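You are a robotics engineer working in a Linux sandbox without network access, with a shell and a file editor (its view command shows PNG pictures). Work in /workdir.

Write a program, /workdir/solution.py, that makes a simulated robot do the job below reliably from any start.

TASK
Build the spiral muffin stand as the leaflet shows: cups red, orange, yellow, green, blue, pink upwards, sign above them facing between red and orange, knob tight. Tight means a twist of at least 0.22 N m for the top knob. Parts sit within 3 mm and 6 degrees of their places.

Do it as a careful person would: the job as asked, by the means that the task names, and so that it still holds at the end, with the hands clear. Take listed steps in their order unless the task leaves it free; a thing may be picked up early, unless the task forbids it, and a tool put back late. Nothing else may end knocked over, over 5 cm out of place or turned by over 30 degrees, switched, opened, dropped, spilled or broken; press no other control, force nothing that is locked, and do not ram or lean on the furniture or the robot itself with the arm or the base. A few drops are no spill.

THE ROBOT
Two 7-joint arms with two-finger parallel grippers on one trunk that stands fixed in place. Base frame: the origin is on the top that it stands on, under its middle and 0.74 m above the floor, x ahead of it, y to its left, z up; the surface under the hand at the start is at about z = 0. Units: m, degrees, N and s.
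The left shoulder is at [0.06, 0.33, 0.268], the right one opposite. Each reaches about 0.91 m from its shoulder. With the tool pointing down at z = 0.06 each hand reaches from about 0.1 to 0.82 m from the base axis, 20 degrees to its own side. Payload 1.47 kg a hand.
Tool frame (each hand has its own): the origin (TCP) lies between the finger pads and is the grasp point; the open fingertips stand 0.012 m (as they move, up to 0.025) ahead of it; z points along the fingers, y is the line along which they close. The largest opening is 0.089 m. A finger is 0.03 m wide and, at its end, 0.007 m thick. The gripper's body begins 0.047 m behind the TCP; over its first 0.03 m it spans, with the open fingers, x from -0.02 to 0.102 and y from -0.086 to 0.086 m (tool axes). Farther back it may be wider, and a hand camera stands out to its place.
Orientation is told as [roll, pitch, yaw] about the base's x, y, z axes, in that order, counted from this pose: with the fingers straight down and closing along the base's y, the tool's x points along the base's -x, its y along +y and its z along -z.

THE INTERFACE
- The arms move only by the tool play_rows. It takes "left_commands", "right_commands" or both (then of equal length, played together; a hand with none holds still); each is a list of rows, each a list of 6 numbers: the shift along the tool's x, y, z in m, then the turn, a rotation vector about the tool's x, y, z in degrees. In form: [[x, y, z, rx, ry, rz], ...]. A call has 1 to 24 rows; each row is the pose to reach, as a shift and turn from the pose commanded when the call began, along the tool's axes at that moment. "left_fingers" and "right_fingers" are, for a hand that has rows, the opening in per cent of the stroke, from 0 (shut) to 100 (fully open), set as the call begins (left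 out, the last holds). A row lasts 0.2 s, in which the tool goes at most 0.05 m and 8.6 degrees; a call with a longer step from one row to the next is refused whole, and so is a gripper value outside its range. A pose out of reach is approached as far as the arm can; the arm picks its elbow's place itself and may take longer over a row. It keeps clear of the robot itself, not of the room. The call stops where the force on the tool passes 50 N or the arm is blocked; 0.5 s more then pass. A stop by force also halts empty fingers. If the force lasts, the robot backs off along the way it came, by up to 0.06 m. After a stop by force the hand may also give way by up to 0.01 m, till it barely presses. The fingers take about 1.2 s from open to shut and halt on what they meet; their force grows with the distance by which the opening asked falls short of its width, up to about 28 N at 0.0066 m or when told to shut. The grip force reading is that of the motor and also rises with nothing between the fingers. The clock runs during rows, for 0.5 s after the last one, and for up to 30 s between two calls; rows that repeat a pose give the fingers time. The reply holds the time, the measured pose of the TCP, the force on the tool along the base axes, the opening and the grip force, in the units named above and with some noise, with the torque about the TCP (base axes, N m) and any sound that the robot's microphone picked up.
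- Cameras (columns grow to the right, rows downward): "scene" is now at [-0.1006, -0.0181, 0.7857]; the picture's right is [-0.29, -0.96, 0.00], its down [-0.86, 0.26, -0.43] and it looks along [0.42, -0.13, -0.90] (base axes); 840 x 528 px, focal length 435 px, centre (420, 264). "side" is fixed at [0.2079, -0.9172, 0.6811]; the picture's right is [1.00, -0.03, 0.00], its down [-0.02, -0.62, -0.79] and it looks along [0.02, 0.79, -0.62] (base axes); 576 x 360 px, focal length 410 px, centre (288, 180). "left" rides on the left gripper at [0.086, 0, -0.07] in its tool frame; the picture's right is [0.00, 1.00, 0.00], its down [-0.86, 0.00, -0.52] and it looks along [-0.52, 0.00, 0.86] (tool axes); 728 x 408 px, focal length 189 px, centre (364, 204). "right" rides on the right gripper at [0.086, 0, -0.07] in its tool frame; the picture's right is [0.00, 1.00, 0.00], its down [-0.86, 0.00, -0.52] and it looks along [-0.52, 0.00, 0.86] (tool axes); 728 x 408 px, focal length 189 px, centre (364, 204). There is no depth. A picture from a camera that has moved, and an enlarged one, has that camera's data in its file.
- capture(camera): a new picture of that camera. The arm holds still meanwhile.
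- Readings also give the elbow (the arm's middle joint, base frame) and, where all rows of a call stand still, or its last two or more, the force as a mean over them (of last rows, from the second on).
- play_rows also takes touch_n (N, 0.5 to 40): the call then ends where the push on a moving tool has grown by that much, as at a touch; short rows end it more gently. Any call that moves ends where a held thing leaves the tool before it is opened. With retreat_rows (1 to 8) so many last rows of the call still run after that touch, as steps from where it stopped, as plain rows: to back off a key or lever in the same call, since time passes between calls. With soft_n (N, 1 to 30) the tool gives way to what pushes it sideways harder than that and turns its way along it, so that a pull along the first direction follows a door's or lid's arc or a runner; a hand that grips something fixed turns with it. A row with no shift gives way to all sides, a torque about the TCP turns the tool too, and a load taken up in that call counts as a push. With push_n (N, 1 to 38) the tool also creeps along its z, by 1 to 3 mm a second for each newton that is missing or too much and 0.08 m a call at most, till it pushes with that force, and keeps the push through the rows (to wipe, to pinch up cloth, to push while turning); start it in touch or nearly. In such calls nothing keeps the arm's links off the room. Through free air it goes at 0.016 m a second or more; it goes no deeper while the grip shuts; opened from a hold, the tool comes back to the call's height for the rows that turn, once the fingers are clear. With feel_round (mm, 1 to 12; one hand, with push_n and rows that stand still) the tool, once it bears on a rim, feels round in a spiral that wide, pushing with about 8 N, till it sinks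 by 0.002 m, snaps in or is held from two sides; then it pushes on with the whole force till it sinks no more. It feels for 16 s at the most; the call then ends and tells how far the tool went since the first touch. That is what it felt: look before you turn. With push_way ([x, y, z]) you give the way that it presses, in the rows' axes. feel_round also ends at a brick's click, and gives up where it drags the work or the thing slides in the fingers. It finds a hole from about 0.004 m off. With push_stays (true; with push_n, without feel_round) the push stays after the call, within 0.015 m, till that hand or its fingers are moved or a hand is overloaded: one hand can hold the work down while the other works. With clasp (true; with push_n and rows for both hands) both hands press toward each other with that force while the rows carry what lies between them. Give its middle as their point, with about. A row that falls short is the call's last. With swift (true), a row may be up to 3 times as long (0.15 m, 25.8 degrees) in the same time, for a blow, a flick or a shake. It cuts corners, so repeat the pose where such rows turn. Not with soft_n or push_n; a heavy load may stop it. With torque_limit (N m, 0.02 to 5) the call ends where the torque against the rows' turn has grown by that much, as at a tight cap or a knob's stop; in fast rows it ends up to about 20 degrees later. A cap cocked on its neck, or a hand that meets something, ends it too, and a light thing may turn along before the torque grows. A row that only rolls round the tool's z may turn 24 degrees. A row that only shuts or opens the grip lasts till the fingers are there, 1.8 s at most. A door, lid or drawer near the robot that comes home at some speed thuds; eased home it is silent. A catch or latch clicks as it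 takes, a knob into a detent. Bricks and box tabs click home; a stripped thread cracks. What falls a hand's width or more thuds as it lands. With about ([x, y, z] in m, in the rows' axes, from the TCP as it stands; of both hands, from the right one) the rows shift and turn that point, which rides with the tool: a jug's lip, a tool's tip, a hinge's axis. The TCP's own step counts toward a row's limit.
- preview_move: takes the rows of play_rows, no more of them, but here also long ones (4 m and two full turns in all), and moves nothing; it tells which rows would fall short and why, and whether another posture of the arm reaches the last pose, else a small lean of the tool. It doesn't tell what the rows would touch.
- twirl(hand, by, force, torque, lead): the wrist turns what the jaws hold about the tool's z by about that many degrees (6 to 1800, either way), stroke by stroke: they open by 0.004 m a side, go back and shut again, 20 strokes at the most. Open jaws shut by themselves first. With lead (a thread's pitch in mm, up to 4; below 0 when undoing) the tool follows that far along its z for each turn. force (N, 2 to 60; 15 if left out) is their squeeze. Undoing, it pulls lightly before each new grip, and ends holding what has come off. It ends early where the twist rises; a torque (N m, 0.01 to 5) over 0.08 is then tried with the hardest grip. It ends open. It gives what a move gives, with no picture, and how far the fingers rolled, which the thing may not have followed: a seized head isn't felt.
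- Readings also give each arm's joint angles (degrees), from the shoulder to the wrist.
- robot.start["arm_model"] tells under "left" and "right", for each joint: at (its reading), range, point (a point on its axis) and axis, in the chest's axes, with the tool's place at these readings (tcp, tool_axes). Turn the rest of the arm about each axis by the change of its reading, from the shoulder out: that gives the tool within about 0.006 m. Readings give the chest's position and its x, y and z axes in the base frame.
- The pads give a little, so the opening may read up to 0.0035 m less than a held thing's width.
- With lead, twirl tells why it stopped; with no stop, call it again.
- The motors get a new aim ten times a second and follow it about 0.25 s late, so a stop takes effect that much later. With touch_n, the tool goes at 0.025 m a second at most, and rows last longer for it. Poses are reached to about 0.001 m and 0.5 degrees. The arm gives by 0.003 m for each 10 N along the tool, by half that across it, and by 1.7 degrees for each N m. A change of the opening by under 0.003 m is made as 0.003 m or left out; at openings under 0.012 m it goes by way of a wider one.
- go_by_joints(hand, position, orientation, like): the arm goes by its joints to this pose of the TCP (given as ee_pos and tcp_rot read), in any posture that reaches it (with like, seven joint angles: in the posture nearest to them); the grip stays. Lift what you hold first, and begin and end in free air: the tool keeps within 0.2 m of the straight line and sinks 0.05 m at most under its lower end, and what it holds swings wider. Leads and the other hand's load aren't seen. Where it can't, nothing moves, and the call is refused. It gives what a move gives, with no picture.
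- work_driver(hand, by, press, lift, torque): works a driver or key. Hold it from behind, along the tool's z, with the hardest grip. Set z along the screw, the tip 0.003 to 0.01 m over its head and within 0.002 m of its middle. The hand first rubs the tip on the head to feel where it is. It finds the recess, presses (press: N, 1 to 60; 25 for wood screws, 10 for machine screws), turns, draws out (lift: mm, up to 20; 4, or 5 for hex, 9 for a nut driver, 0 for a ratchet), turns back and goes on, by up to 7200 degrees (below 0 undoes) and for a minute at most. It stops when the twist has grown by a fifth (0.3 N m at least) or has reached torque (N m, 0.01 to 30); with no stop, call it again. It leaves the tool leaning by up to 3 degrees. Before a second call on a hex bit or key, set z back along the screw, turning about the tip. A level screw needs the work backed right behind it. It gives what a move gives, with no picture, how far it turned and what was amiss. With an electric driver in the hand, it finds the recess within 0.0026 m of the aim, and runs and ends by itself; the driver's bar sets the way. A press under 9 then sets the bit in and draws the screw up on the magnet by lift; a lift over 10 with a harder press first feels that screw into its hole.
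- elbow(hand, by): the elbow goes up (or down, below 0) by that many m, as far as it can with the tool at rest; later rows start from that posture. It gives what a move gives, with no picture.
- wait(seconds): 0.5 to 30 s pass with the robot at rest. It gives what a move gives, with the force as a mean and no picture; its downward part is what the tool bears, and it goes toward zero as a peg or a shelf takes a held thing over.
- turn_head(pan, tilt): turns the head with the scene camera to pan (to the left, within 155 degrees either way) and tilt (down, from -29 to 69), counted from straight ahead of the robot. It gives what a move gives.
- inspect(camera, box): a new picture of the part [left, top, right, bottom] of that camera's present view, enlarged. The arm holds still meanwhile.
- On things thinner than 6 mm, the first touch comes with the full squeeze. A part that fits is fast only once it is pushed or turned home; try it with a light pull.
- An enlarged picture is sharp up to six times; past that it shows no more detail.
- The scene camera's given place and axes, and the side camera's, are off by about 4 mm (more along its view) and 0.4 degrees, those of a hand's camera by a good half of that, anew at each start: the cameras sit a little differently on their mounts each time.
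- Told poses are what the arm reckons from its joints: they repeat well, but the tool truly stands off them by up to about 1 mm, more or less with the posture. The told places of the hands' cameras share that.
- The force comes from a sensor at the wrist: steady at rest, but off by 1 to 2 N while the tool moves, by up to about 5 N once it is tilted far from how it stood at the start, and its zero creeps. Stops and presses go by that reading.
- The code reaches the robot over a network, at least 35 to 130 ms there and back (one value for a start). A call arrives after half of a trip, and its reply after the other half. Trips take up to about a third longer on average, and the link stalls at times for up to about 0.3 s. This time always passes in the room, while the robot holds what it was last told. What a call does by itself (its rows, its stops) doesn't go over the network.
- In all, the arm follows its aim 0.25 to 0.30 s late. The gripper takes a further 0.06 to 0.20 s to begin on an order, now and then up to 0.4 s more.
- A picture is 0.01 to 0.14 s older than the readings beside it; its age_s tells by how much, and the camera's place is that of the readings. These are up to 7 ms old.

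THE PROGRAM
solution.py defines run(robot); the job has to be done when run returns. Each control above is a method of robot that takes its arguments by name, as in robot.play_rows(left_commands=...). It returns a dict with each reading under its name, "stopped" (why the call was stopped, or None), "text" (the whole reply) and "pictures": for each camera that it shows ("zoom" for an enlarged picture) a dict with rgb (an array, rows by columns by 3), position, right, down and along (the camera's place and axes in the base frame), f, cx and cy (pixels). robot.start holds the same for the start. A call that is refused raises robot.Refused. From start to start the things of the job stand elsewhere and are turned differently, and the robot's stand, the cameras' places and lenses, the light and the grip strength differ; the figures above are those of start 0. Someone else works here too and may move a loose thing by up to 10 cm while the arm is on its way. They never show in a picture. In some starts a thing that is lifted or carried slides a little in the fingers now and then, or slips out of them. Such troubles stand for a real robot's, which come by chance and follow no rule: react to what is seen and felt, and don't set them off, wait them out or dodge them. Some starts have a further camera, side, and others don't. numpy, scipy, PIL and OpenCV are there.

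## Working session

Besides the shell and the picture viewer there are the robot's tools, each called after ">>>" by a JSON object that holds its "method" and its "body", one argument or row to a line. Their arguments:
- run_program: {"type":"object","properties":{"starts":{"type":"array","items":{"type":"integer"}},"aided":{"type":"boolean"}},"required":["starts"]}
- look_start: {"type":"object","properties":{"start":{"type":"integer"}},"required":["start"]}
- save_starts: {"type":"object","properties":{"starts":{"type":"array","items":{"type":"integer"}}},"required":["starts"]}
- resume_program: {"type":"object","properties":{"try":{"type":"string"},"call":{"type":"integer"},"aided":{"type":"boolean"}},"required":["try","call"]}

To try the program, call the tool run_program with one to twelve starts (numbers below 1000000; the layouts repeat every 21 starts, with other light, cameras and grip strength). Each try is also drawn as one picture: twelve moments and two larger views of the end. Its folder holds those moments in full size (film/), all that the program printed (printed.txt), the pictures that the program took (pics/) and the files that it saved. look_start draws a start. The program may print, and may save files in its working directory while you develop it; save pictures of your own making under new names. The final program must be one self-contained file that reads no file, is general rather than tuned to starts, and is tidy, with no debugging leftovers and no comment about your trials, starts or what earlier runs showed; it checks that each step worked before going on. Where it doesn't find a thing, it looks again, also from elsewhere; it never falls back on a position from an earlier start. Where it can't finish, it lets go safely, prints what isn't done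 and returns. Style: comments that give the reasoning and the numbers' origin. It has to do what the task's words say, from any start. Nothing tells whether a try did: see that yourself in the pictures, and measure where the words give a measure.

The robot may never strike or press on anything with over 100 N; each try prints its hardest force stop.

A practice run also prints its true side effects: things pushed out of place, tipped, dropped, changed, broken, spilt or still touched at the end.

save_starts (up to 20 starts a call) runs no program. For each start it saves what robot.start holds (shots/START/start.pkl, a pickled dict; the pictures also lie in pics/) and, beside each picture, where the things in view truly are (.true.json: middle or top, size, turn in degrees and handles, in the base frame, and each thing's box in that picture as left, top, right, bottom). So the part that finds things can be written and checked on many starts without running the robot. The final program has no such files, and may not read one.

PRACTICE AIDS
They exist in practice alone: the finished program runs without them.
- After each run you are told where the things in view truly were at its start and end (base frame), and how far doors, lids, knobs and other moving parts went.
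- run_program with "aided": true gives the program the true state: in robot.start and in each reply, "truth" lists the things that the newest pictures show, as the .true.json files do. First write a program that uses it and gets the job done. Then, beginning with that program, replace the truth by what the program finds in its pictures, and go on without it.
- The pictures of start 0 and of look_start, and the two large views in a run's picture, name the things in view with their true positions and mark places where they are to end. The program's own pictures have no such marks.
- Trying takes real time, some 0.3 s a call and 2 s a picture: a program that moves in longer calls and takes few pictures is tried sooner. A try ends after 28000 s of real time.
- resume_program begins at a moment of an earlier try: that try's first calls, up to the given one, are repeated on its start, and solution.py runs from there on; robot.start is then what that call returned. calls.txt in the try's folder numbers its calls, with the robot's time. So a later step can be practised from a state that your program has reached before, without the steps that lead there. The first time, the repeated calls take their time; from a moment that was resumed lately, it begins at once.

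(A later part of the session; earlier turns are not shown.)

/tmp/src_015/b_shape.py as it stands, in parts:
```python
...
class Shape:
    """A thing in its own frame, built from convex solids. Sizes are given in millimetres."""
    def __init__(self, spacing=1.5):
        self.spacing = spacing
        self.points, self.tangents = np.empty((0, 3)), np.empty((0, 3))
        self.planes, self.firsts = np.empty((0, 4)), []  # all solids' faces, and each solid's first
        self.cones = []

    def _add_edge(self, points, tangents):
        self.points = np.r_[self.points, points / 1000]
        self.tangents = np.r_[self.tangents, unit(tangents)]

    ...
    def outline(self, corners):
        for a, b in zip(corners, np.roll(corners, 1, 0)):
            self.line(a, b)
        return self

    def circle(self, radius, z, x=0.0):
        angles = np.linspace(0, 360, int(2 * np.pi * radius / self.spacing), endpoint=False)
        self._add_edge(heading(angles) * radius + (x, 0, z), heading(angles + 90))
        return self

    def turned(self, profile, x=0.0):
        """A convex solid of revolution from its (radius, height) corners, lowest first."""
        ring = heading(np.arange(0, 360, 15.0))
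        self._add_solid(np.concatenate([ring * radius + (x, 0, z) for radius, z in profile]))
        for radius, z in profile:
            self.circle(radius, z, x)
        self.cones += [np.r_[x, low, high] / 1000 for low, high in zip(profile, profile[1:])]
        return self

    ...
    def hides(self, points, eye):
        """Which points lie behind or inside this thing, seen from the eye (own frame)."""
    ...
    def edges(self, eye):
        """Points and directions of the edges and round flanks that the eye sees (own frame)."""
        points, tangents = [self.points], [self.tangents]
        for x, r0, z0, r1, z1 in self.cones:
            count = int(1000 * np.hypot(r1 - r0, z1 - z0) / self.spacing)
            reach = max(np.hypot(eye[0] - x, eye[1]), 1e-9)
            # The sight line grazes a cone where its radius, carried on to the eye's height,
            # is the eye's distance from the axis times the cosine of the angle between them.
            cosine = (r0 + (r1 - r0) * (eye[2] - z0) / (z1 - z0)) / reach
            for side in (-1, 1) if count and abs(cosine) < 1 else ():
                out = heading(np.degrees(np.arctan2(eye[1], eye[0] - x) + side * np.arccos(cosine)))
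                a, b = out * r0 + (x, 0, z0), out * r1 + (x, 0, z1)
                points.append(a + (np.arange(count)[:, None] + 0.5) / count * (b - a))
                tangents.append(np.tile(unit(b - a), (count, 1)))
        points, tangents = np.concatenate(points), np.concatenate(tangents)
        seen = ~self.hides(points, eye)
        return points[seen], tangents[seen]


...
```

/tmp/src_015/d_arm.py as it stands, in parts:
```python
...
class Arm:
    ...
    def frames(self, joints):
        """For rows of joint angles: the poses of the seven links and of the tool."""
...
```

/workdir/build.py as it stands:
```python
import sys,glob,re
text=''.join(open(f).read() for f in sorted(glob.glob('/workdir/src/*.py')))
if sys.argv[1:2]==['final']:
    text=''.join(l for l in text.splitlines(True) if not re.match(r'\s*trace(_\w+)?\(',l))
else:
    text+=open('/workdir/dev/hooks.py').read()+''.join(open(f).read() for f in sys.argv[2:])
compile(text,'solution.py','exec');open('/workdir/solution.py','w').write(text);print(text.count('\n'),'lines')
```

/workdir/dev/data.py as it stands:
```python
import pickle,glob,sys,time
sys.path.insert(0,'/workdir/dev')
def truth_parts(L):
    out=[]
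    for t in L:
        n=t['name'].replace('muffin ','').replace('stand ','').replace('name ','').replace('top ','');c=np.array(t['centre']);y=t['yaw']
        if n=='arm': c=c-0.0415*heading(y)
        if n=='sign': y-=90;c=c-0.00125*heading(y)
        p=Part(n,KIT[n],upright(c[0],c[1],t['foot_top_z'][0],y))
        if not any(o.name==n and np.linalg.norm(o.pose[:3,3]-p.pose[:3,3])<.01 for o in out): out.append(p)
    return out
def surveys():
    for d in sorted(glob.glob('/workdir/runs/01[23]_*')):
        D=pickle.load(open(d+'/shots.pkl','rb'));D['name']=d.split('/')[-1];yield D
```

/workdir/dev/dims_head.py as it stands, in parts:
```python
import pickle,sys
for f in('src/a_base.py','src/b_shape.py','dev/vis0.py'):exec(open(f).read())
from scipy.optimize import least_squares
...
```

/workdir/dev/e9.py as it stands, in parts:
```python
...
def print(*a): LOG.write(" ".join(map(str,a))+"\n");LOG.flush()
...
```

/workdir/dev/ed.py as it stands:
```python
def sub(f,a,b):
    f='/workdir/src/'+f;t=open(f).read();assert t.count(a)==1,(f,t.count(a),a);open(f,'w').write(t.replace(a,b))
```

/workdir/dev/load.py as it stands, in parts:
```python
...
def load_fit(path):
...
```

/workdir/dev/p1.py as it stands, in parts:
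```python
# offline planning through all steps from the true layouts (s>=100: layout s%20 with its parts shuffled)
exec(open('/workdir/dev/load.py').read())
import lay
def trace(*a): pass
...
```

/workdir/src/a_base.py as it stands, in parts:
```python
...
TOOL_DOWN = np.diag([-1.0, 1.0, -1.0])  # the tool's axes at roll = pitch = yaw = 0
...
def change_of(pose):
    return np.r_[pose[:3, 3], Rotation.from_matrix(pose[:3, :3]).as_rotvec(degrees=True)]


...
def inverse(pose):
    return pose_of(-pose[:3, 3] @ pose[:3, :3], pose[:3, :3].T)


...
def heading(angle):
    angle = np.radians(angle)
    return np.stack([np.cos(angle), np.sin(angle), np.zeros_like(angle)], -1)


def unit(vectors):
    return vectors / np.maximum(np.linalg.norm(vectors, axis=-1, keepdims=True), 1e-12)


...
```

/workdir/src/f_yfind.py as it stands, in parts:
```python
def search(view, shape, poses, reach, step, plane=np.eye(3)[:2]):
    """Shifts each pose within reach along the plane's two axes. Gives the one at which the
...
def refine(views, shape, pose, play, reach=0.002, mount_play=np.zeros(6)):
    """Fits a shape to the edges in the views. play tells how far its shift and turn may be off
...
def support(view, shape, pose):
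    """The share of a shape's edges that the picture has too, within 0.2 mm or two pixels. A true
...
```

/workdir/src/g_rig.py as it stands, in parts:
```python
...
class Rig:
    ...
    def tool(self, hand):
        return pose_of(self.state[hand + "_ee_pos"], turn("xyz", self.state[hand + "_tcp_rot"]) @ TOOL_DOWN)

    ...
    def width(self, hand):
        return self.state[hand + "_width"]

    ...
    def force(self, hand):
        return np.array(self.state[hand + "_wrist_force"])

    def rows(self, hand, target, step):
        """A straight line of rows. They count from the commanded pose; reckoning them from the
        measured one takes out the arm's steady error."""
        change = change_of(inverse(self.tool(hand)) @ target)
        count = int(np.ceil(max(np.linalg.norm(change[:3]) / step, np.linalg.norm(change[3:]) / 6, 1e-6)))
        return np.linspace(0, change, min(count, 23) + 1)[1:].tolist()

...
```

View /workdir/runs/024_start1/film.png

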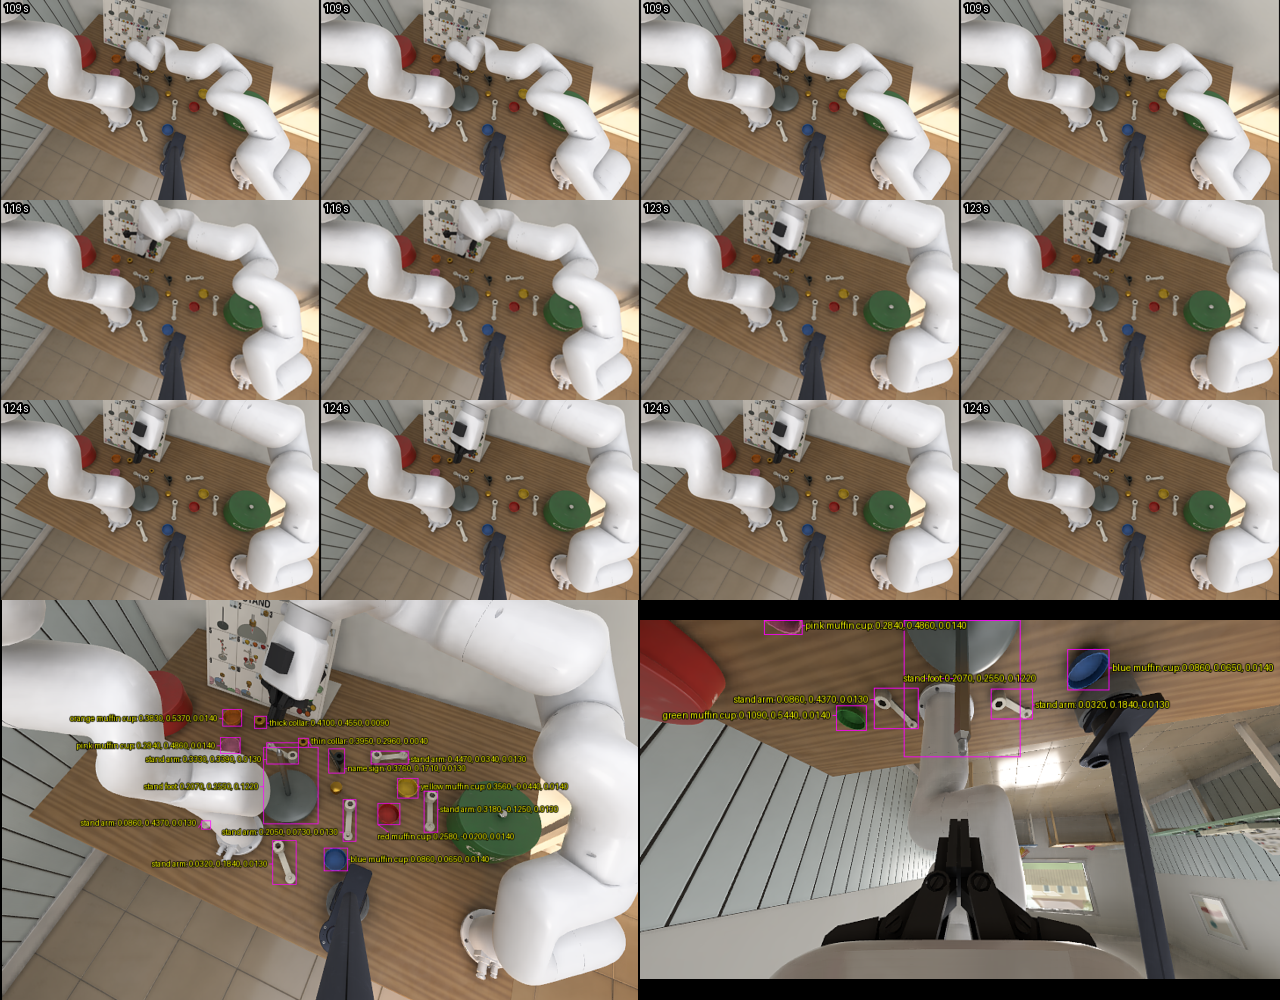

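```bash
cd /workdir; cat > /tmp/x1.py <<'EOF'

def run(robot):
    S=pickle.load(open('/workdir/shots/10/start.pkl','rb'))
    arm=Arm(S["arm_model"]["right"],np.array(S["chest position"]))
    r=Rig.__new__(Rig); r.robot=robot; r.state=dict(robot.start); _S['rig']=r
    q=np.array(robot.start['right_joint angles'])
    end=np.array([37,38,40,62,15,90,86.])
    def go(goal,like=True,dp=0):
        T=arm.frames(goal)[0,7]; angles = Rotation.from_matrix(T[:3, :3] @ TOOL_DOWN).as_euler("xyz", degrees=True)
        try:
            r.state.update(robot.go_by_joints(hand='right',position=(T[:3,3]+dp).tolist(),orientation=angles.tolist(),**({'like':goal.tolist()} if like else {}))); trace('ok',goal.round(),r.width('right'),r.state['stopped'],r.force('right'),r.state['text'][-90:].replace('\n','|'))
            r.state.update(robot.capture(camera='right')); trace([(t['centre'],t['yaw']) for t in r.state['truth'] if 'thick' in t['name']])
        except robot.Refused as e: trace(goal.round(),like,dp,e)
    T=arm.frames(q+.5*(end-q))[0,7]
    trace(robot.preview_move(right_commands=r.rows('right',T,0.02))['text'][:400])
    for s in (.3,.35,.4,.45,.5,.6,.7,.8,.9,1): go(q+s*(end-q))
EOF
python build.py dev /tmp/x1.py
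```

```text
1854 lines
```

>>> {"method": "resume_program", "body": {
  "try": "021_start1",
  "call": 76,
  "aided": true
}}

```text
start 1: the program ran to its end; ended at 123 s after 21 calls; force stops 0; side effects: tree low is still touched; picture: runs/025_start1/film.png
truly, at the start (base frame, m): stand foot middle [0.207, 0.255, 0.122], turned -89.0 degrees; thick collar middle [0.41, 0.411, 0.009], turned -94.0 degrees; stand arm middle [0.086, 0.437, 0.013], turned -168.0 degrees; red muffin cup middle [0.258, -0.02, 0.014], turned -79.0 degrees; stand arm middle [0.032, 0.184, 0.013], turned -134.0 degrees; orange muffin cup middle [0.383, 0.537, 0.014], turned -88.0 degrees; stand arm middle [0.333, 0.339, 0.013], turned 81.0 degrees; yellow muffin cup middle [0.356, -0.044, 0.014], turned -83.0 degrees; stand arm middle [0.318, -0.125, 0.013], turned -166.0 degrees; green muffin cup middle [0.109, 0.544, 0.014], turned -96.0 degrees; stand arm middle [0.447, 0.034, 0.013], turned -60.0 degrees; blue muffin cup middle [0.086, 0.065, 0.014], turned -102.0 degrees; stand arm middle [0.205, 0.073, 0.013], turned -163.0 degrees; pink muffin cup middle [0.284, 0.486, 0.014], turned -109.0 degrees; name sign middle [0.376, 0.171, 0.013], turned -132.0 degrees; thin collar middle [0.395, 0.296, 0.004], turned 159.0 degrees
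truly, at the end (base frame, m): stand foot middle [0.207, 0.255, 0.122], turned -89.0 degrees; thick collar middle [0.215, 0.256, 0.311], turned 30.0 degrees; stand arm middle [0.086, 0.437, 0.013], turned -168.0 degrees; red muffin cup middle [0.258, -0.02, 0.014], turned -79.0 degrees; stand arm middle [0.032, 0.184, 0.013], turned -134.0 degrees; orange muffin cup middle [0.383, 0.537, 0.014], turned -88.0 degrees; stand arm middle [0.333, 0.339, 0.013], turned 81.0 degrees; yellow muffin cup middle [0.356, -0.044, 0.014], turned -83.0 degrees; stand arm middle [0.318, -0.125, 0.013], turned -166.0 degrees; green muffin cup middle [0.109, 0.544, 0.014], turned -96.0 degrees; stand arm middle [0.447, 0.034, 0.013], turned -60.0 degrees; blue muffin cup middle [0.086, 0.065, 0.014], turned -102.0 degrees; stand arm middle [0.205, 0.073, 0.013], turned -163.0 degrees; pink muffin cup middle [0.284, 0.486, 0.014], turned -109.0 degrees; name sign middle [0.376, 0.171, 0.013], turned -132.0 degrees; thin collar middle [0.395, 0.296, 0.004], turned 159.0 degrees
```

```bash
cd /workdir; cat runs/025_start1/log.txt; ls runs/025_start1/pics
```

```text
 109.5 #0 every row is in reach
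 111.7 #0 ok [55 55 17 59 -27 49 -60] 0.0349 None [-0.1 0 -1.4] est axes: [[1.0, 0.0, 0.0], [0.0, 1.0, 0.0], [0.0, 0.0, 1.0]]|head pan, tilt: [23.4, 65.1]
 111.7 #0 [([0.404, 0.366, 0.107], -167.0)]
 112.9 #0 ok [54 54 19 59 -24 52 -50] 0.0349 None [-0.1 0.1 -1.1] est axes: [[1.0, 0.0, 0.0], [0.0, 1.0, 0.0], [0.0, 0.0, 1.0]]|head pan, tilt: [23.4, 65.1]
 112.9 #0 [([0.398, 0.36, 0.116], -178.0)]
 113.9 #0 ok [53 53 21 60 -21 55 -39] 0.0349 None [-0.1 0.1 -1.4] est axes: [[1.0, 0.0, 0.0], [0.0, 1.0, 0.0], [0.0, 0.0, 1.0]]|head pan, tilt: [23.4, 65.1]
 113.9 #0 [([0.39, 0.353, 0.125], 171.0)]
 114.9 #0 ok [51 51 22 60 -18 58 -29] 0.0349 None [0 0 -0.9] est axes: [[1.0, 0.0, 0.0], [0.0, 1.0, 0.0], [0.0, 0.0, 1.0]]|head pan, tilt: [23.4, 65.1]
 114.9 #0 [([0.382, 0.347, 0.136], 159.0)]
 115.9 #0 ok [50 50 24 60 -15 61 -19] 0.0349 None [-0.1 0.2 -1] est axes: [[1.0, 0.0, 0.0], [0.0, 1.0, 0.0], [0.0, 0.0, 1.0]]|head pan, tilt: [23.4, 65.1]
 115.9 #0 [([0.371, 0.34, 0.146], 146.0)]
 117.2 #0 ok [47 48 27 60 -9 67 2] 0.0349 None [0.1 0.1 -1.1] est axes: [[1.0, 0.0, 0.0], [0.0, 1.0, 0.0], [0.0, 0.0, 1.0]]|head pan, tilt: [23.4, 65.1]
 117.2 #0 [([0.347, 0.326, 0.171], 117.0)]
 119.2 #0 ok [45 45 30 61 -3 72 23] 0.0349 None [0.2 0 -1.3] est axes: [[1.0, 0.0, 0.0], [0.0, 1.0, 0.0], [0.0, 0.0, 1.0]]|head pan, tilt: [23.4, 65.1]
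 119.2 #0 [([0.318, 0.312, 0.201], 86.0)]
 120.4 #0 ok [42 43 34 61 3 78 44] 0.0349 None [-0.1 0.1 -1.2] est axes: [[1.0, 0.0, 0.0], [0.0, 1.0, 0.0], [0.0, 0.0, 1.0]]|head pan, tilt: [23.4, 65.1]
 120.4 #0 [([0.286, 0.296, 0.233], 61.0)]
 121.6 #0 ok [40 40 37 62 9 84 65] 0.0349 None [-0.1 -0.1 -1.5] est axes: [[1.0, 0.0, 0.0], [0.0, 1.0, 0.0], [0.0, 0.0, 1.0]]|head pan, tilt: [23.4, 65.1]
 121.6 #0 [([0.251, 0.277, 0.27], 44.0)]
 122.8 #0 ok [37 38 40 62 15 90 86] 0.0349 None [0.2 0 -1.1] s: [[1.0, 0.0, -0.0001], [0.0, 1.0, 0.0], [0.0001, 0.0, 1.0]]|head pan, tilt: [23.4, 65.1]
 122.8 #0 [([0.215, 0.256, 0.311], 30.0)]
091_scene.json
091_scene.png
094_right.json
094_right.png
096_right.json
096_right.png
098_right.json
098_right.png
100_right.json
100_right.png
103_right.json
103_right.png
105_right.json
105_right.png
107_right.json
107_right.png
109_right.json
109_right.png
111_right.json
111_right.png
114_right.json
114_right.png
```

```bash
cd /workdir; ls runs/024_start1/film; python - <<'EOF'
import cv2,glob,numpy as np
F=sorted(glob.glob('/workdir/runs/024_start1/film/*'))
ims=[cv2.imread(f) for f in F]; print([i.shape for i in ims])
sel=[ims[k] for k in (0,4,6)]
h,w=sel[0].shape[:2]
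cv2.imwrite('/tmp/a.png',np.hstack([cv2.resize(i[0:int(h*.5),int(w*.25):int(w*.6)],None,fx=2,fy=2,interpolation=cv2.INTER_CUBIC) for i in sel]))
EOF
grep -h "in hand" runs/021*/log.txt runs/017*/log.txt | python -c "
import sys,re
for l in sys.stdin:
    v=[float(x) for x in re.search(r'\[(.*?)\]',l).group(1).replace('mm','').split()]
    if max(map(abs,v[:3]))>1 or max(map(abs,v[3:]))>1: print(l.strip())
"
```

```text
00_109s.png
01_109s.png
02_109s.png
03_109s.png
04_116s.png
05_116s.png
06_123s.png
07_123s.png
08_124s.png
09_124s.png
10_124s.png
11_124s.png
[(400, 640, 3), (400, 640, 3), (400, 640, 3), (400, 640, 3), (400, 640, 3), (400, 640, 3), (400, 640, 3), (400, 640, 3), (400, 640, 3), (400, 640, 3), (400, 640, 3), (400, 640, 3)]
827.0 #567 in hand red cup [-0.29 1.06 -0.06 mm 0.01 -0.30 -0.00] 0.6623 0.0572 TRUE(2.4 -1.4 0.5 y0.0)
880.6 #606 in hand orange cup [0.39 -1.06 0.08 mm -0.04 -0.10 0.00] 0.8362 0.0576 TRUE(2.1 -0.2 -0.1 y0.0)
1285.7 #922 in hand thin collar [1.01 -1.46 -0.32 mm -0.01 0.21 0.01] 0.6667 0.03 TRUE(1.7 -0.4 0.1 y0.2)
188.5 #135 in hand arm [1.13 0.36 -0.06 mm 0.04 -0.20 -0.49] 0.5616 0.0296 TRUE(0.4 -0.3 0.2 y-0.1)
342.4 #238 in hand arm [1.20 0.16 0.19 mm 0.01 -0.11 0.06] 0.6054 0.03 TRUE(0.8 0.2 -0.2 y0.9)
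400.1 #282 in hand arm [1.31 0.27 0.36 mm -0.04 0.15 0.40] 0.5879 0.0296 TRUE(-0.2 -0.8 0.5 y0.4)
721.7 #510 in hand orange cup [-0.15 1.38 -0.18 mm -0.01 0.11 0.00] 0.7708 0.0555 TRUE(1.2 -0.1 0.4 y0.0)
1093.5 #781 in hand sign [0.34 -0.40 -1.21 mm -0.05 0.09 -0.13] 0.7453 0.0328 TRUE(0.2 -0.1 -0.6 y-0.1)
1192.2 #863 in hand knob [0.04 1.05 0.58 mm 0.02 0.00 0.00] 0.522 0.0335
487.0 #338 in hand arm [1.08 -0.13 -0.47 mm 0.01 0.09 -0.11] 0.6676 0.0296 TRUE(-0.0 -0.2 0.3 y0.5)
740.7 #514 in hand yellow cup [-0.07 -1.16 -0.33 mm 0.01 0.04 -0.00] 0.5781 0.0571 TRUE(-0.6 1.2 0.0 y0.0)
949.0 #665 in hand sign [-1.13 1.30 -1.13 mm 0.07 0.07 0.04] 0.7775 0.0328 TRUE(0.6 -1.5 -0.1 y-0.4)
995.5 #702 in hand thin collar [0.36 1.11 -0.39 mm 0.01 0.07 -0.00] 0.7381 0.0287 TRUE(0.9 -0.3 0.4 y0.3)
185.4 #127 in hand arm [1.01 0.29 0.18 mm 0.03 -0.17 -0.37] 0.4972 0.0296 TRUE(0.7 0.3 0.3 y0.0)
517.3 #319 in hand arm [1.02 0.73 -0.03 mm 0.03 0.13 -0.06] 0.6154 0.0299 TRUE(-1.0 -0.2 0.2 y0.1)
571.3 #361 in hand arm [1.10 0.06 -0.05 mm -0.03 0.12 0.13] 0.5897 0.0296 TRUE(0.8 -0.2 -0.6 y0.4)
653.5 #447 in hand red cup [0.44 -1.20 0.06 mm 0.01 -0.03 0.00] 0.8142 0.0561 TRUE(-1.8 0.4 0.5 y0.0)
709.7 #485 in hand orange cup [-1.47 -0.26 -0.24 mm -0.01 -0.36 0.00] 0.5877 0.0572 TRUE(0.2 -0.6 1.0 y0.0)
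763.2 #522 in hand yellow cup [0.34 1.15 -0.01 mm 0.01 0.00 -0.00] 0.7789 0.0572 TRUE(-0.2 -1.6 -0.2 y0.0)
905.3 #628 in hand pink cup [0.42 -1.41 -0.20 mm -0.04 0.09 -0.00] 0.8055 0.0563 TRUE(-1.5 1.5 -0.0 y0.0)
993.2 #701 in hand thin collar [0.41 1.46 -0.79 mm 0.01 0.16 0.00] 0.5793 0.0288 TRUE(-0.2 -0.2 -0.0 y0.1)
```

View /tmp/a.png

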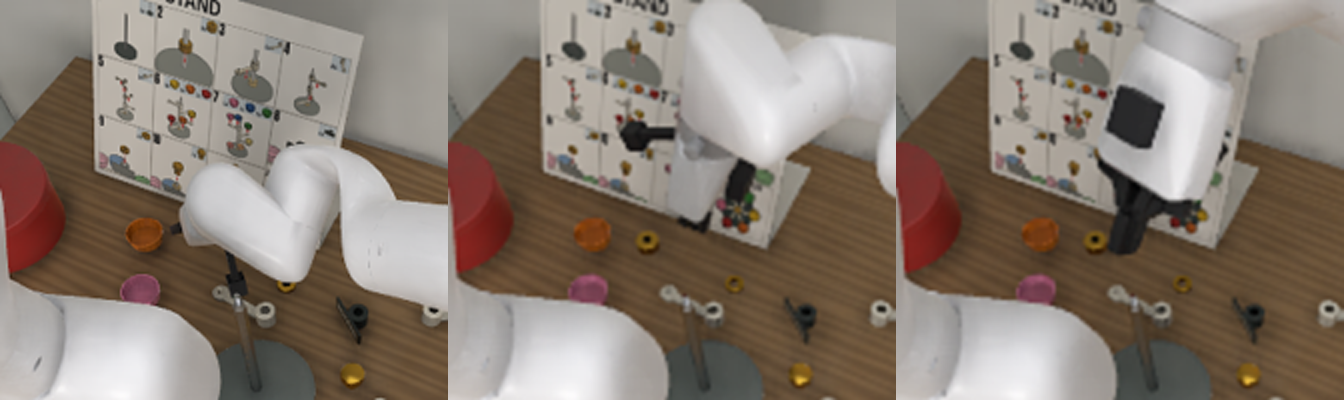

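```bash
cd /workdir; cat > /tmp/x1.py <<'EOF'

def run(robot):
    S=pickle.load(open('/workdir/shots/10/start.pkl','rb'))
    arm=Arm(S["arm_model"]["right"],np.array(S["chest position"]))
    r=Rig.__new__(Rig); r.robot=robot; r.state=dict(robot.start); _S['rig']=r
    q=np.array(robot.start['right_joint angles']); trace(r.width('right'))
    end=np.array([37,38,40,62,15,90,86.]); n=[0]
    def go(goal,like=True,dp=0):
        T=arm.frames(goal)[0,7]; angles = Rotation.from_matrix(T[:3, :3] @ TOOL_DOWN).as_euler("xyz", degrees=True)
        try:
            r.state.update(robot.go_by_joints(hand='right',position=(T[:3,3]+dp).tolist(),orientation=angles.tolist(),**({'like':goal.tolist()} if like else {}))); trace('ok',r.tool('right'),r.width('right'),r.state['stopped'],r.force('right'),r.state['text'][-60:].replace('\n','|'))
        except robot.Refused as e: trace(goal.round(),like,dp,e)
    for k,s in enumerate((.3,.35,.4,.45,.5,.6,.7,.8,.9,1,.75,.5,.25,0)*3):
        go(q+s*(end-q))
        if r.width('right')<.02: break
        if k%7==0: n[0]+=1; cv2.imwrite('fit%03d.jpg'%n[0],robot.inspect(camera='right',box=[260,200,470,318])['pictures']['zoom']['rgb'][...,::-1])
EOF
python build.py dev /tmp/x1.py
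```

```text
1854 lines
```

>>> {"method": "resume_program", "body": {
  "try": "021_start1",
  "call": 76
}}

```text
start 1: the program ran to its end; ended at 170 s after 48 calls; force stops 0; side effects: tree low is still touched; picture: runs/026_start1/film.png
truly, at the start (base frame, m): stand foot middle [0.207, 0.255, 0.122], turned -89.0 degrees; thick collar middle [0.41, 0.411, 0.009], turned -94.0 degrees; stand arm middle [0.086, 0.437, 0.013], turned -168.0 degrees; red muffin cup middle [0.258, -0.02, 0.014], turned -79.0 degrees; stand arm middle [0.032, 0.184, 0.013], turned -134.0 degrees; orange muffin cup middle [0.383, 0.537, 0.014], turned -88.0 degrees; stand arm middle [0.333, 0.339, 0.013], turned 81.0 degrees; yellow muffin cup middle [0.356, -0.044, 0.014], turned -83.0 degrees; stand arm middle [0.318, -0.125, 0.013], turned -166.0 degrees; green muffin cup middle [0.109, 0.544, 0.014], turned -96.0 degrees; stand arm middle [0.447, 0.034, 0.013], turned -60.0 degrees; blue muffin cup middle [0.086, 0.065, 0.014], turned -102.0 degrees; stand arm middle [0.205, 0.073, 0.013], turned -163.0 degrees; pink muffin cup middle [0.284, 0.486, 0.014], turned -109.0 degrees; name sign middle [0.376, 0.171, 0.013], turned -132.0 degrees; thin collar middle [0.395, 0.296, 0.004], turned 159.0 degrees
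truly, at the end (base frame, m): stand foot middle [0.207, 0.255, 0.122], turned -89.0 degrees; thick collar middle [0.409, 0.412, 0.063], turned -95.0 degrees; stand arm middle [0.086, 0.437, 0.013], turned -168.0 degrees; red muffin cup middle [0.258, -0.02, 0.014], turned -79.0 degrees; stand arm middle [0.032, 0.184, 0.013], turned -134.0 degrees; orange muffin cup middle [0.383, 0.537, 0.014], turned -88.0 degrees; stand arm middle [0.333, 0.339, 0.013], turned 81.0 degrees; yellow muffin cup middle [0.356, -0.044, 0.014], turned -83.0 degrees; stand arm middle [0.318, -0.125, 0.013], turned -166.0 degrees; green muffin cup middle [0.109, 0.544, 0.014], turned -96.0 degrees; stand arm middle [0.447, 0.034, 0.013], turned -60.0 degrees; blue muffin cup middle [0.086, 0.065, 0.014], turned -102.0 degrees; stand arm middle [0.205, 0.073, 0.013], turned -163.0 degrees; pink muffin cup middle [0.284, 0.486, 0.014], turned -109.0 degrees; name sign middle [0.376, 0.171, 0.013], turned -132.0 degrees; thin collar middle [0.395, 0.296, 0.004], turned 159.0 degrees
```

```bash
cd /workdir; cut -c1-150 runs/026_start1/log.txt | head -20; wc -l runs/026_start1/log.txt
```

```text
 109.5 #0 0.0349
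 111.7 #0 ok <403.6 355.8 128.3 y136.4 l159.0> 0.0349 None [-0.3 0 -1.2] .0, 1.0, 0.0], [0.0, 0.0, 1.0]]|head pan, tilt: [23.4, 65.1]
 112.7 #0 ok <398.2 348.6 136.2 y162.6 l161.8> 0.0349 None [0 -0.1 -1.2] .0, 1.0, 0.0], [0.0, 0.0, 1.0]]|head pan, tilt: [23.4, 65.1]
 113.7 #0 ok <390.2 341.1 146.4 y-170.4 l164.2> 0.0349 None [-0.1 0.1 -1.1] .0, 1.0, 0.0], [0.0, 0.0, 1.0]]|head pan, tilt: [23.4, 65.1]
 114.7 #0 ok <380.5 335.1 155.8 y-133.9 l165.9> 0.0349 None [-0.5 -0.2 -1.2] .0, 1.0, 0.0], [0.0, 0.0, 1.0]]|head pan, tilt: [23.4, 65.1]
 115.7 #0 ok <370.9 327.7 167.3 y-90.6 l167.0> 0.0349 None [0 -0.3 -1.1] .0, 1.0, 0.0], [0.0, 0.0, 1.0]]|head pan, tilt: [23.4, 65.1]
 116.9 #0 ok <346.2 315.4 191.0 y-6.0 l165.5> 0.0349 None [0.1 0.2 -1.5] .0, 1.0, 0.0], [0.0, 0.0, 1.0]]|head pan, tilt: [23.4, 65.1]
 118.0 #0 ok <318.2 302.0 220.6 y56.4 l160.9> 0.0349 None [0.2 0.1 -1.3] .0, 1.0, 0.0], [0.0, 0.0, 1.0]]|head pan, tilt: [23.4, 65.1]
 119.2 #0 ok <287.8 288.8 254.0 y100.1 l154.8> 0.0349 None [-0.3 -0.1 -1.5] .0, 1.0, 0.0], [0.0, 0.0, 1.0]]|head pan, tilt: [23.4, 65.1]
 120.4 #0 ok <256.0 272.8 291.4 y135.3 l148.0> 0.0349 None [0 0.2 -1.4] .0, 1.0, 0.0], [0.0, 0.0, 1.0]]|head pan, tilt: [23.4, 65.1]
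 121.6 #0 ok <223.4 254.0 332.1 y165.3 l141.3> 0.0349 None [-0.1 0 -1.4] .0, 1.0, 0.0], [0.0, 0.0, 1.0]]|head pan, tilt: [23.4, 65.1]
 123.4 #0 ok <303.3 296.1 237.3 y80.0 l157.7> 0.0349 None [-0.2 -0.2 -1.4] .0, 1.0, 0.0], [0.0, 0.0, 1.0]]|head pan, tilt: [23.4, 65.1]
 125.3 #0 ok <370.3 328.2 167.0 y-92.5 l166.7> 0.0349 None [-0.2 0.1 -1.4] .0, 1.0, 0.0], [0.0, 0.0, 1.0]]|head pan, tilt: [23.4, 65.1]
 127.3 #0 ok <408.0 364.1 120.8 y116.4 l156.0> 0.0349 None [0 -0.1 -1.2] .0, 1.0, 0.0], [0.0, 0.0, 1.0]]|head pan, tilt: [23.4, 65.1]
 129.2 #0 ok <402.9 407.3 86.0 y40.7 l142.1> 0.0349 None [-0.3 -0.2 -1.4] .0, 1.0, 0.0], [0.0, 0.0, 1.0]]|head pan, tilt: [23.4, 65.1]
 131.4 #0 ok <404.4 356.0 129.4 y136.6 l158.7> 0.0349 None [-0.2 0.1 -1] .0, 1.0, 0.0], [0.0, 0.0, 1.0]]|head pan, tilt: [23.4, 65.1]
 132.4 #0 ok <397.5 348.7 136.9 y161.4 l161.7> 0.0349 None [-0.1 0.1 -1.3] .0, 1.0, 0.0], [0.0, 0.0, 1.0]]|head pan, tilt: [23.4, 65.1]
 133.3 #0 ok <389.6 342.0 145.4 y-169.5 l164.1> 0.0349 None [-0.3 -0.1 -1.1] .0, 1.0, 0.0], [0.0, 0.0, 1.0]]|head pan, tilt: [23.4, 65.1]
 134.3 #0 ok <381.2 334.4 156.1 y-134.5 l165.9> 0.0349 None [0 0.1 -1.3] .0, 1.0, 0.0], [0.0, 0.0, 1.0]]|head pan, tilt: [23.4, 65.1]
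 135.3 #0 ok <370.8 327.4 166.9 y-94.1 l166.9> 0.0349 None [0.1 0 -1.1] .0, 1.0, 0.0], [0.0, 0.0, 1.0]]|head pan, tilt: [23.4, 65.1]
43 runs/026_start1/log.txt
```

```bash
cd /workdir; grep -h "gripped" runs/021_start18/log.txt | awk '{print $4}' | tr '\n' ' '; ls runs/021_start18/fit*.jpg | tail -1;  ls runs/021_start14/fit*.jpg | tail -1; python - <<'EOF'
import cv2,glob,numpy as np
F=sorted(glob.glob('/workdir/runs/021_start18/fit*.jpg'))[-7:];G=sorted(glob.glob('/workdir/runs/021_start14/fit*.jpg'))[-7:]
ims=[cv2.imread(f) for f in (F[0],F[1],F[3],F[6],G[1],G[6])]
cv2.imwrite('/tmp/a.png',np.vstack([np.hstack(ims[i:i+2]) for i in (0,2,4)]))
EOF
```

```text
0.036 0.0296 0.03 0.03 0.0296 0.0296 0.0252 0.0296 0.0564 0.0555 0.0568 0.0291 0.0564 0.0572 0.0568 0.0328 0.0288 0.0335 runs/021_start18/fit134.jpg
runs/021_start14/fit147.jpg
```

View /tmp/a.png

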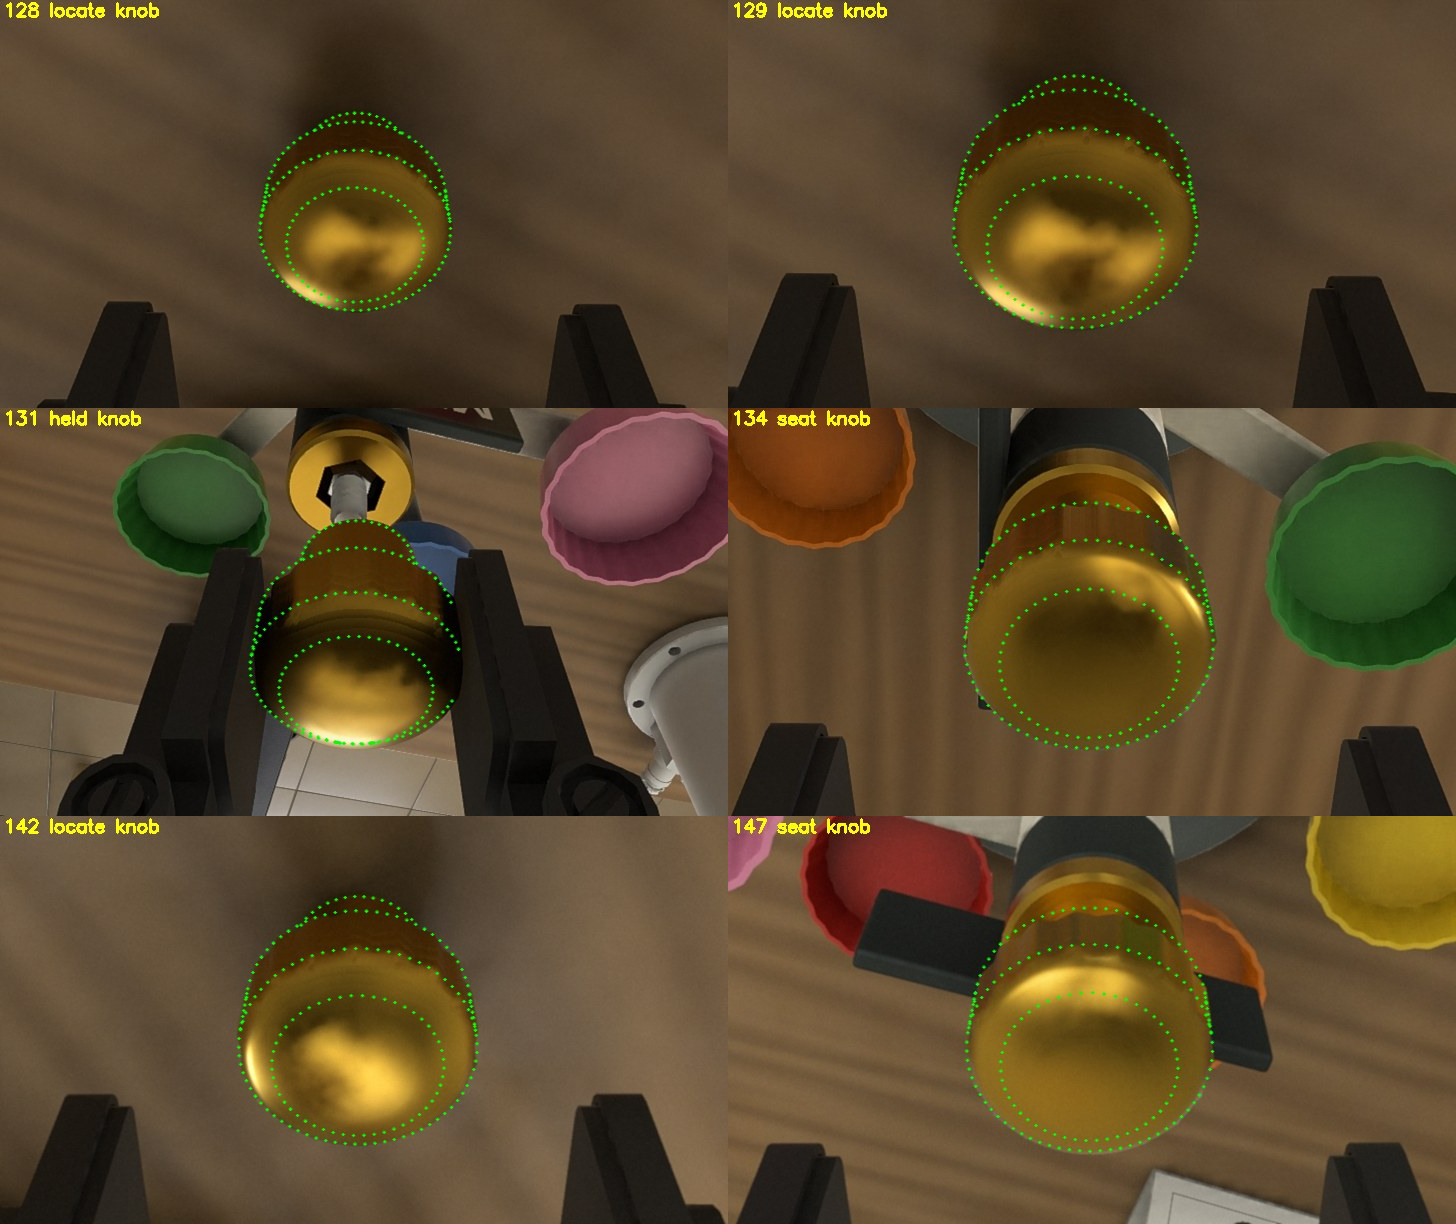

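```bash
cd /workdir; grep -h -A14 '"top knob"\|knob' shots/*/pics/*.true.json | head -24 | tr -d ' \n'; echo
cat > /tmp/e2.py <<'EOF'
exec(open('/workdir/dev/ed.py').read())
sub('b_shape.py', '''        self.cones = []
''', '''        self.cones, self.rounded = [], np.empty(0, bool)
''')
sub('b_shape.py', '''    def _add_edge(self, points, tangents):
        self.points = np.r_[self.points, points / 1000]
''', '''    def _add_edge(self, points, tangents, rounded=False):
        self.points, self.rounded = np.r_[self.points, points / 1000], np.r_[self.rounded, np.full(len(points), rounded)]
''')
sub('b_shape.py', '''    def circle(self, radius, z, x=0.0):''', '''    def circle(self, radius, z, x=0.0, rounded=False):''')
sub('b_shape.py', '''heading(angles + 90))''', '''heading(angles + 90), rounded)''')
sub('b_shape.py', '''    def turned(self, profile, x=0.0):
        """A convex solid of revolution from its (radius, height) corners, lowest first."""
''', '''    def turned(self, profile, x=0.0, dome=np.inf):
        """A convex solid of revolution from its (radius, height) corners, lowest first. Corners
        higher than dome are rounded: they show only as part of the outline."""
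''')
sub('b_shape.py', "self.circle(radius, z, x)", "self.circle(radius, z, x, z > dome)")
sub('b_shape.py', '''        points, tangents = [self.points], [self.tangents]
''', '''        soft, shown = self.points[self.rounded], ~self.rounded
        if len(soft):
            shown[self.rounded] = ~self.hides(soft + 0.005 * unit(soft - eye), eye)
        points, tangents = [self.points[shown]], [self.tangents[shown]]
''')
EOF
python /tmp/e2.py
cat > /tmp/t3.py <<'EOF'
exec(open('/workdir/dev/load.py').read())
import glob
F=[]
for f in sorted(glob.glob('/workdir/runs/0[12][17]_*/fit1[2-9]*.pkl')):
    D=pickle.load(open(f,'rb'))
    if 'knob' in D['tag'] and 'line' not in D['tag']: F.append(load_fit(f))
print(len(F))
for prof,dome in (([(17,16.5),(17,27.5),(12,31.5)],99),([(17,16.5),(17,27),(16,29.3),(13.5,31),(9,32)],28),([(17,16.5),(17,27),(16,29.3),(13.5,31),(9,32)],26),([(17,16.5),(17,27),(15.5,29.7),(12,31.8),(7,32.8)],26),([(17,16.5),(17,27),(15.5,29.7),(12,31.8),(7,32.8)],28),([(17,16.5),(17,27),(15.5,30),(12,32.5),(6,34)],26),([(17,16),(17,27),(15.5,29.7),(12,31.8),(7,32.8)],26),([(17,17),(17,28),(15.5,30.5),(12,32),(7,33)],26)):
    S=Shape().turned([(11,0),(11,16.5)]).turned(prof,dome=dome);out={}
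    for D in F:
        pose=D['pose']@D['shape'].members[0][1];t=D['tag'].split()[0]
        p=refine(D['views'],S,pose,np.array([.002,.002,0 if t=='locate' else .001,0,0,0]))[0]
        out.setdefault(t,[]).append((support(D['views'][-1],S,p),*(change_of(inverse(pose)@p)[2:3]*1000)))
    print(prof,dome,{k:(np.min(v,0)[0].round(2),np.mean(v,0).round(2).tolist()) for k,v in out.items()})
EOF
python /tmp/t3.py
```

```text
16
[(17, 16.5), (17, 27.5), (12, 31.5)] 99 {'locate': (np.float64(0.49), [0.54, 0.0]), 'held': (np.float64(0.57), [0.63, 0.4]), 'seat': (np.float64(0.44), [0.51, -0.52])}
[(17, 16.5), (17, 27), (16, 29.3), (13.5, 31), (9, 32)] 28 {'locate': (np.float64(0.59), [0.67, 0.0]), 'held': (np.float64(0.7), [0.74, -0.24]), 'seat': (np.float64(0.62), [0.65, -0.55])}
[(17, 16.5), (17, 27), (16, 29.3), (13.5, 31), (9, 32)] 26 {'locate': (np.float64(0.7), [0.76, 0.0]), 'held': (np.float64(0.65), [0.76, -0.34]), 'seat': (np.float64(0.62), [0.72, -0.45])}
[(17, 16.5), (17, 27), (15.5, 29.7), (12, 31.8), (7, 32.8)] 26 {'locate': (np.float64(0.65), [0.78, 0.0]), 'held': (np.float64(0.67), [0.78, 0.01]), 'seat': (np.float64(0.7), [0.74, -0.18])}
[(17, 16.5), (17, 27), (15.5, 29.7), (12, 31.8), (7, 32.8)] 28 {'locate': (np.float64(0.6), [0.69, 0.0]), 'held': (np.float64(0.66), [0.72, 0.04]), 'seat': (np.float64(0.62), [0.67, -0.24])}
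[(17, 16.5), (17, 27), (15.5, 30), (12, 32.5), (6, 34)] 26 {'locate': (np.float64(0.66), [0.77, 0.0]), 'held': (np.float64(0.64), [0.74, -0.42]), 'seat': (np.float64(0.7), [0.73, -0.37])}
[(17, 16), (17, 27), (15.5, 29.7), (12, 31.8), (7, 32.8)] 26 {'locate': (np.float64(0.64), [0.76, 0.0]), 'held': (np.float64(0.62), [0.7, -0.04]), 'seat': (np.float64(0.66), [0.72, -0.43])}
[(17, 17), (17, 28), (15.5, 30.5), (12, 32), (7, 33)] 26 {'locate': (np.float64(0.62), [0.74, 0.0]), 'held': (np.float64(0.72), [0.8, -1.02]), 'seat': (np.float64(0.65), [0.72, -0.86])}
```

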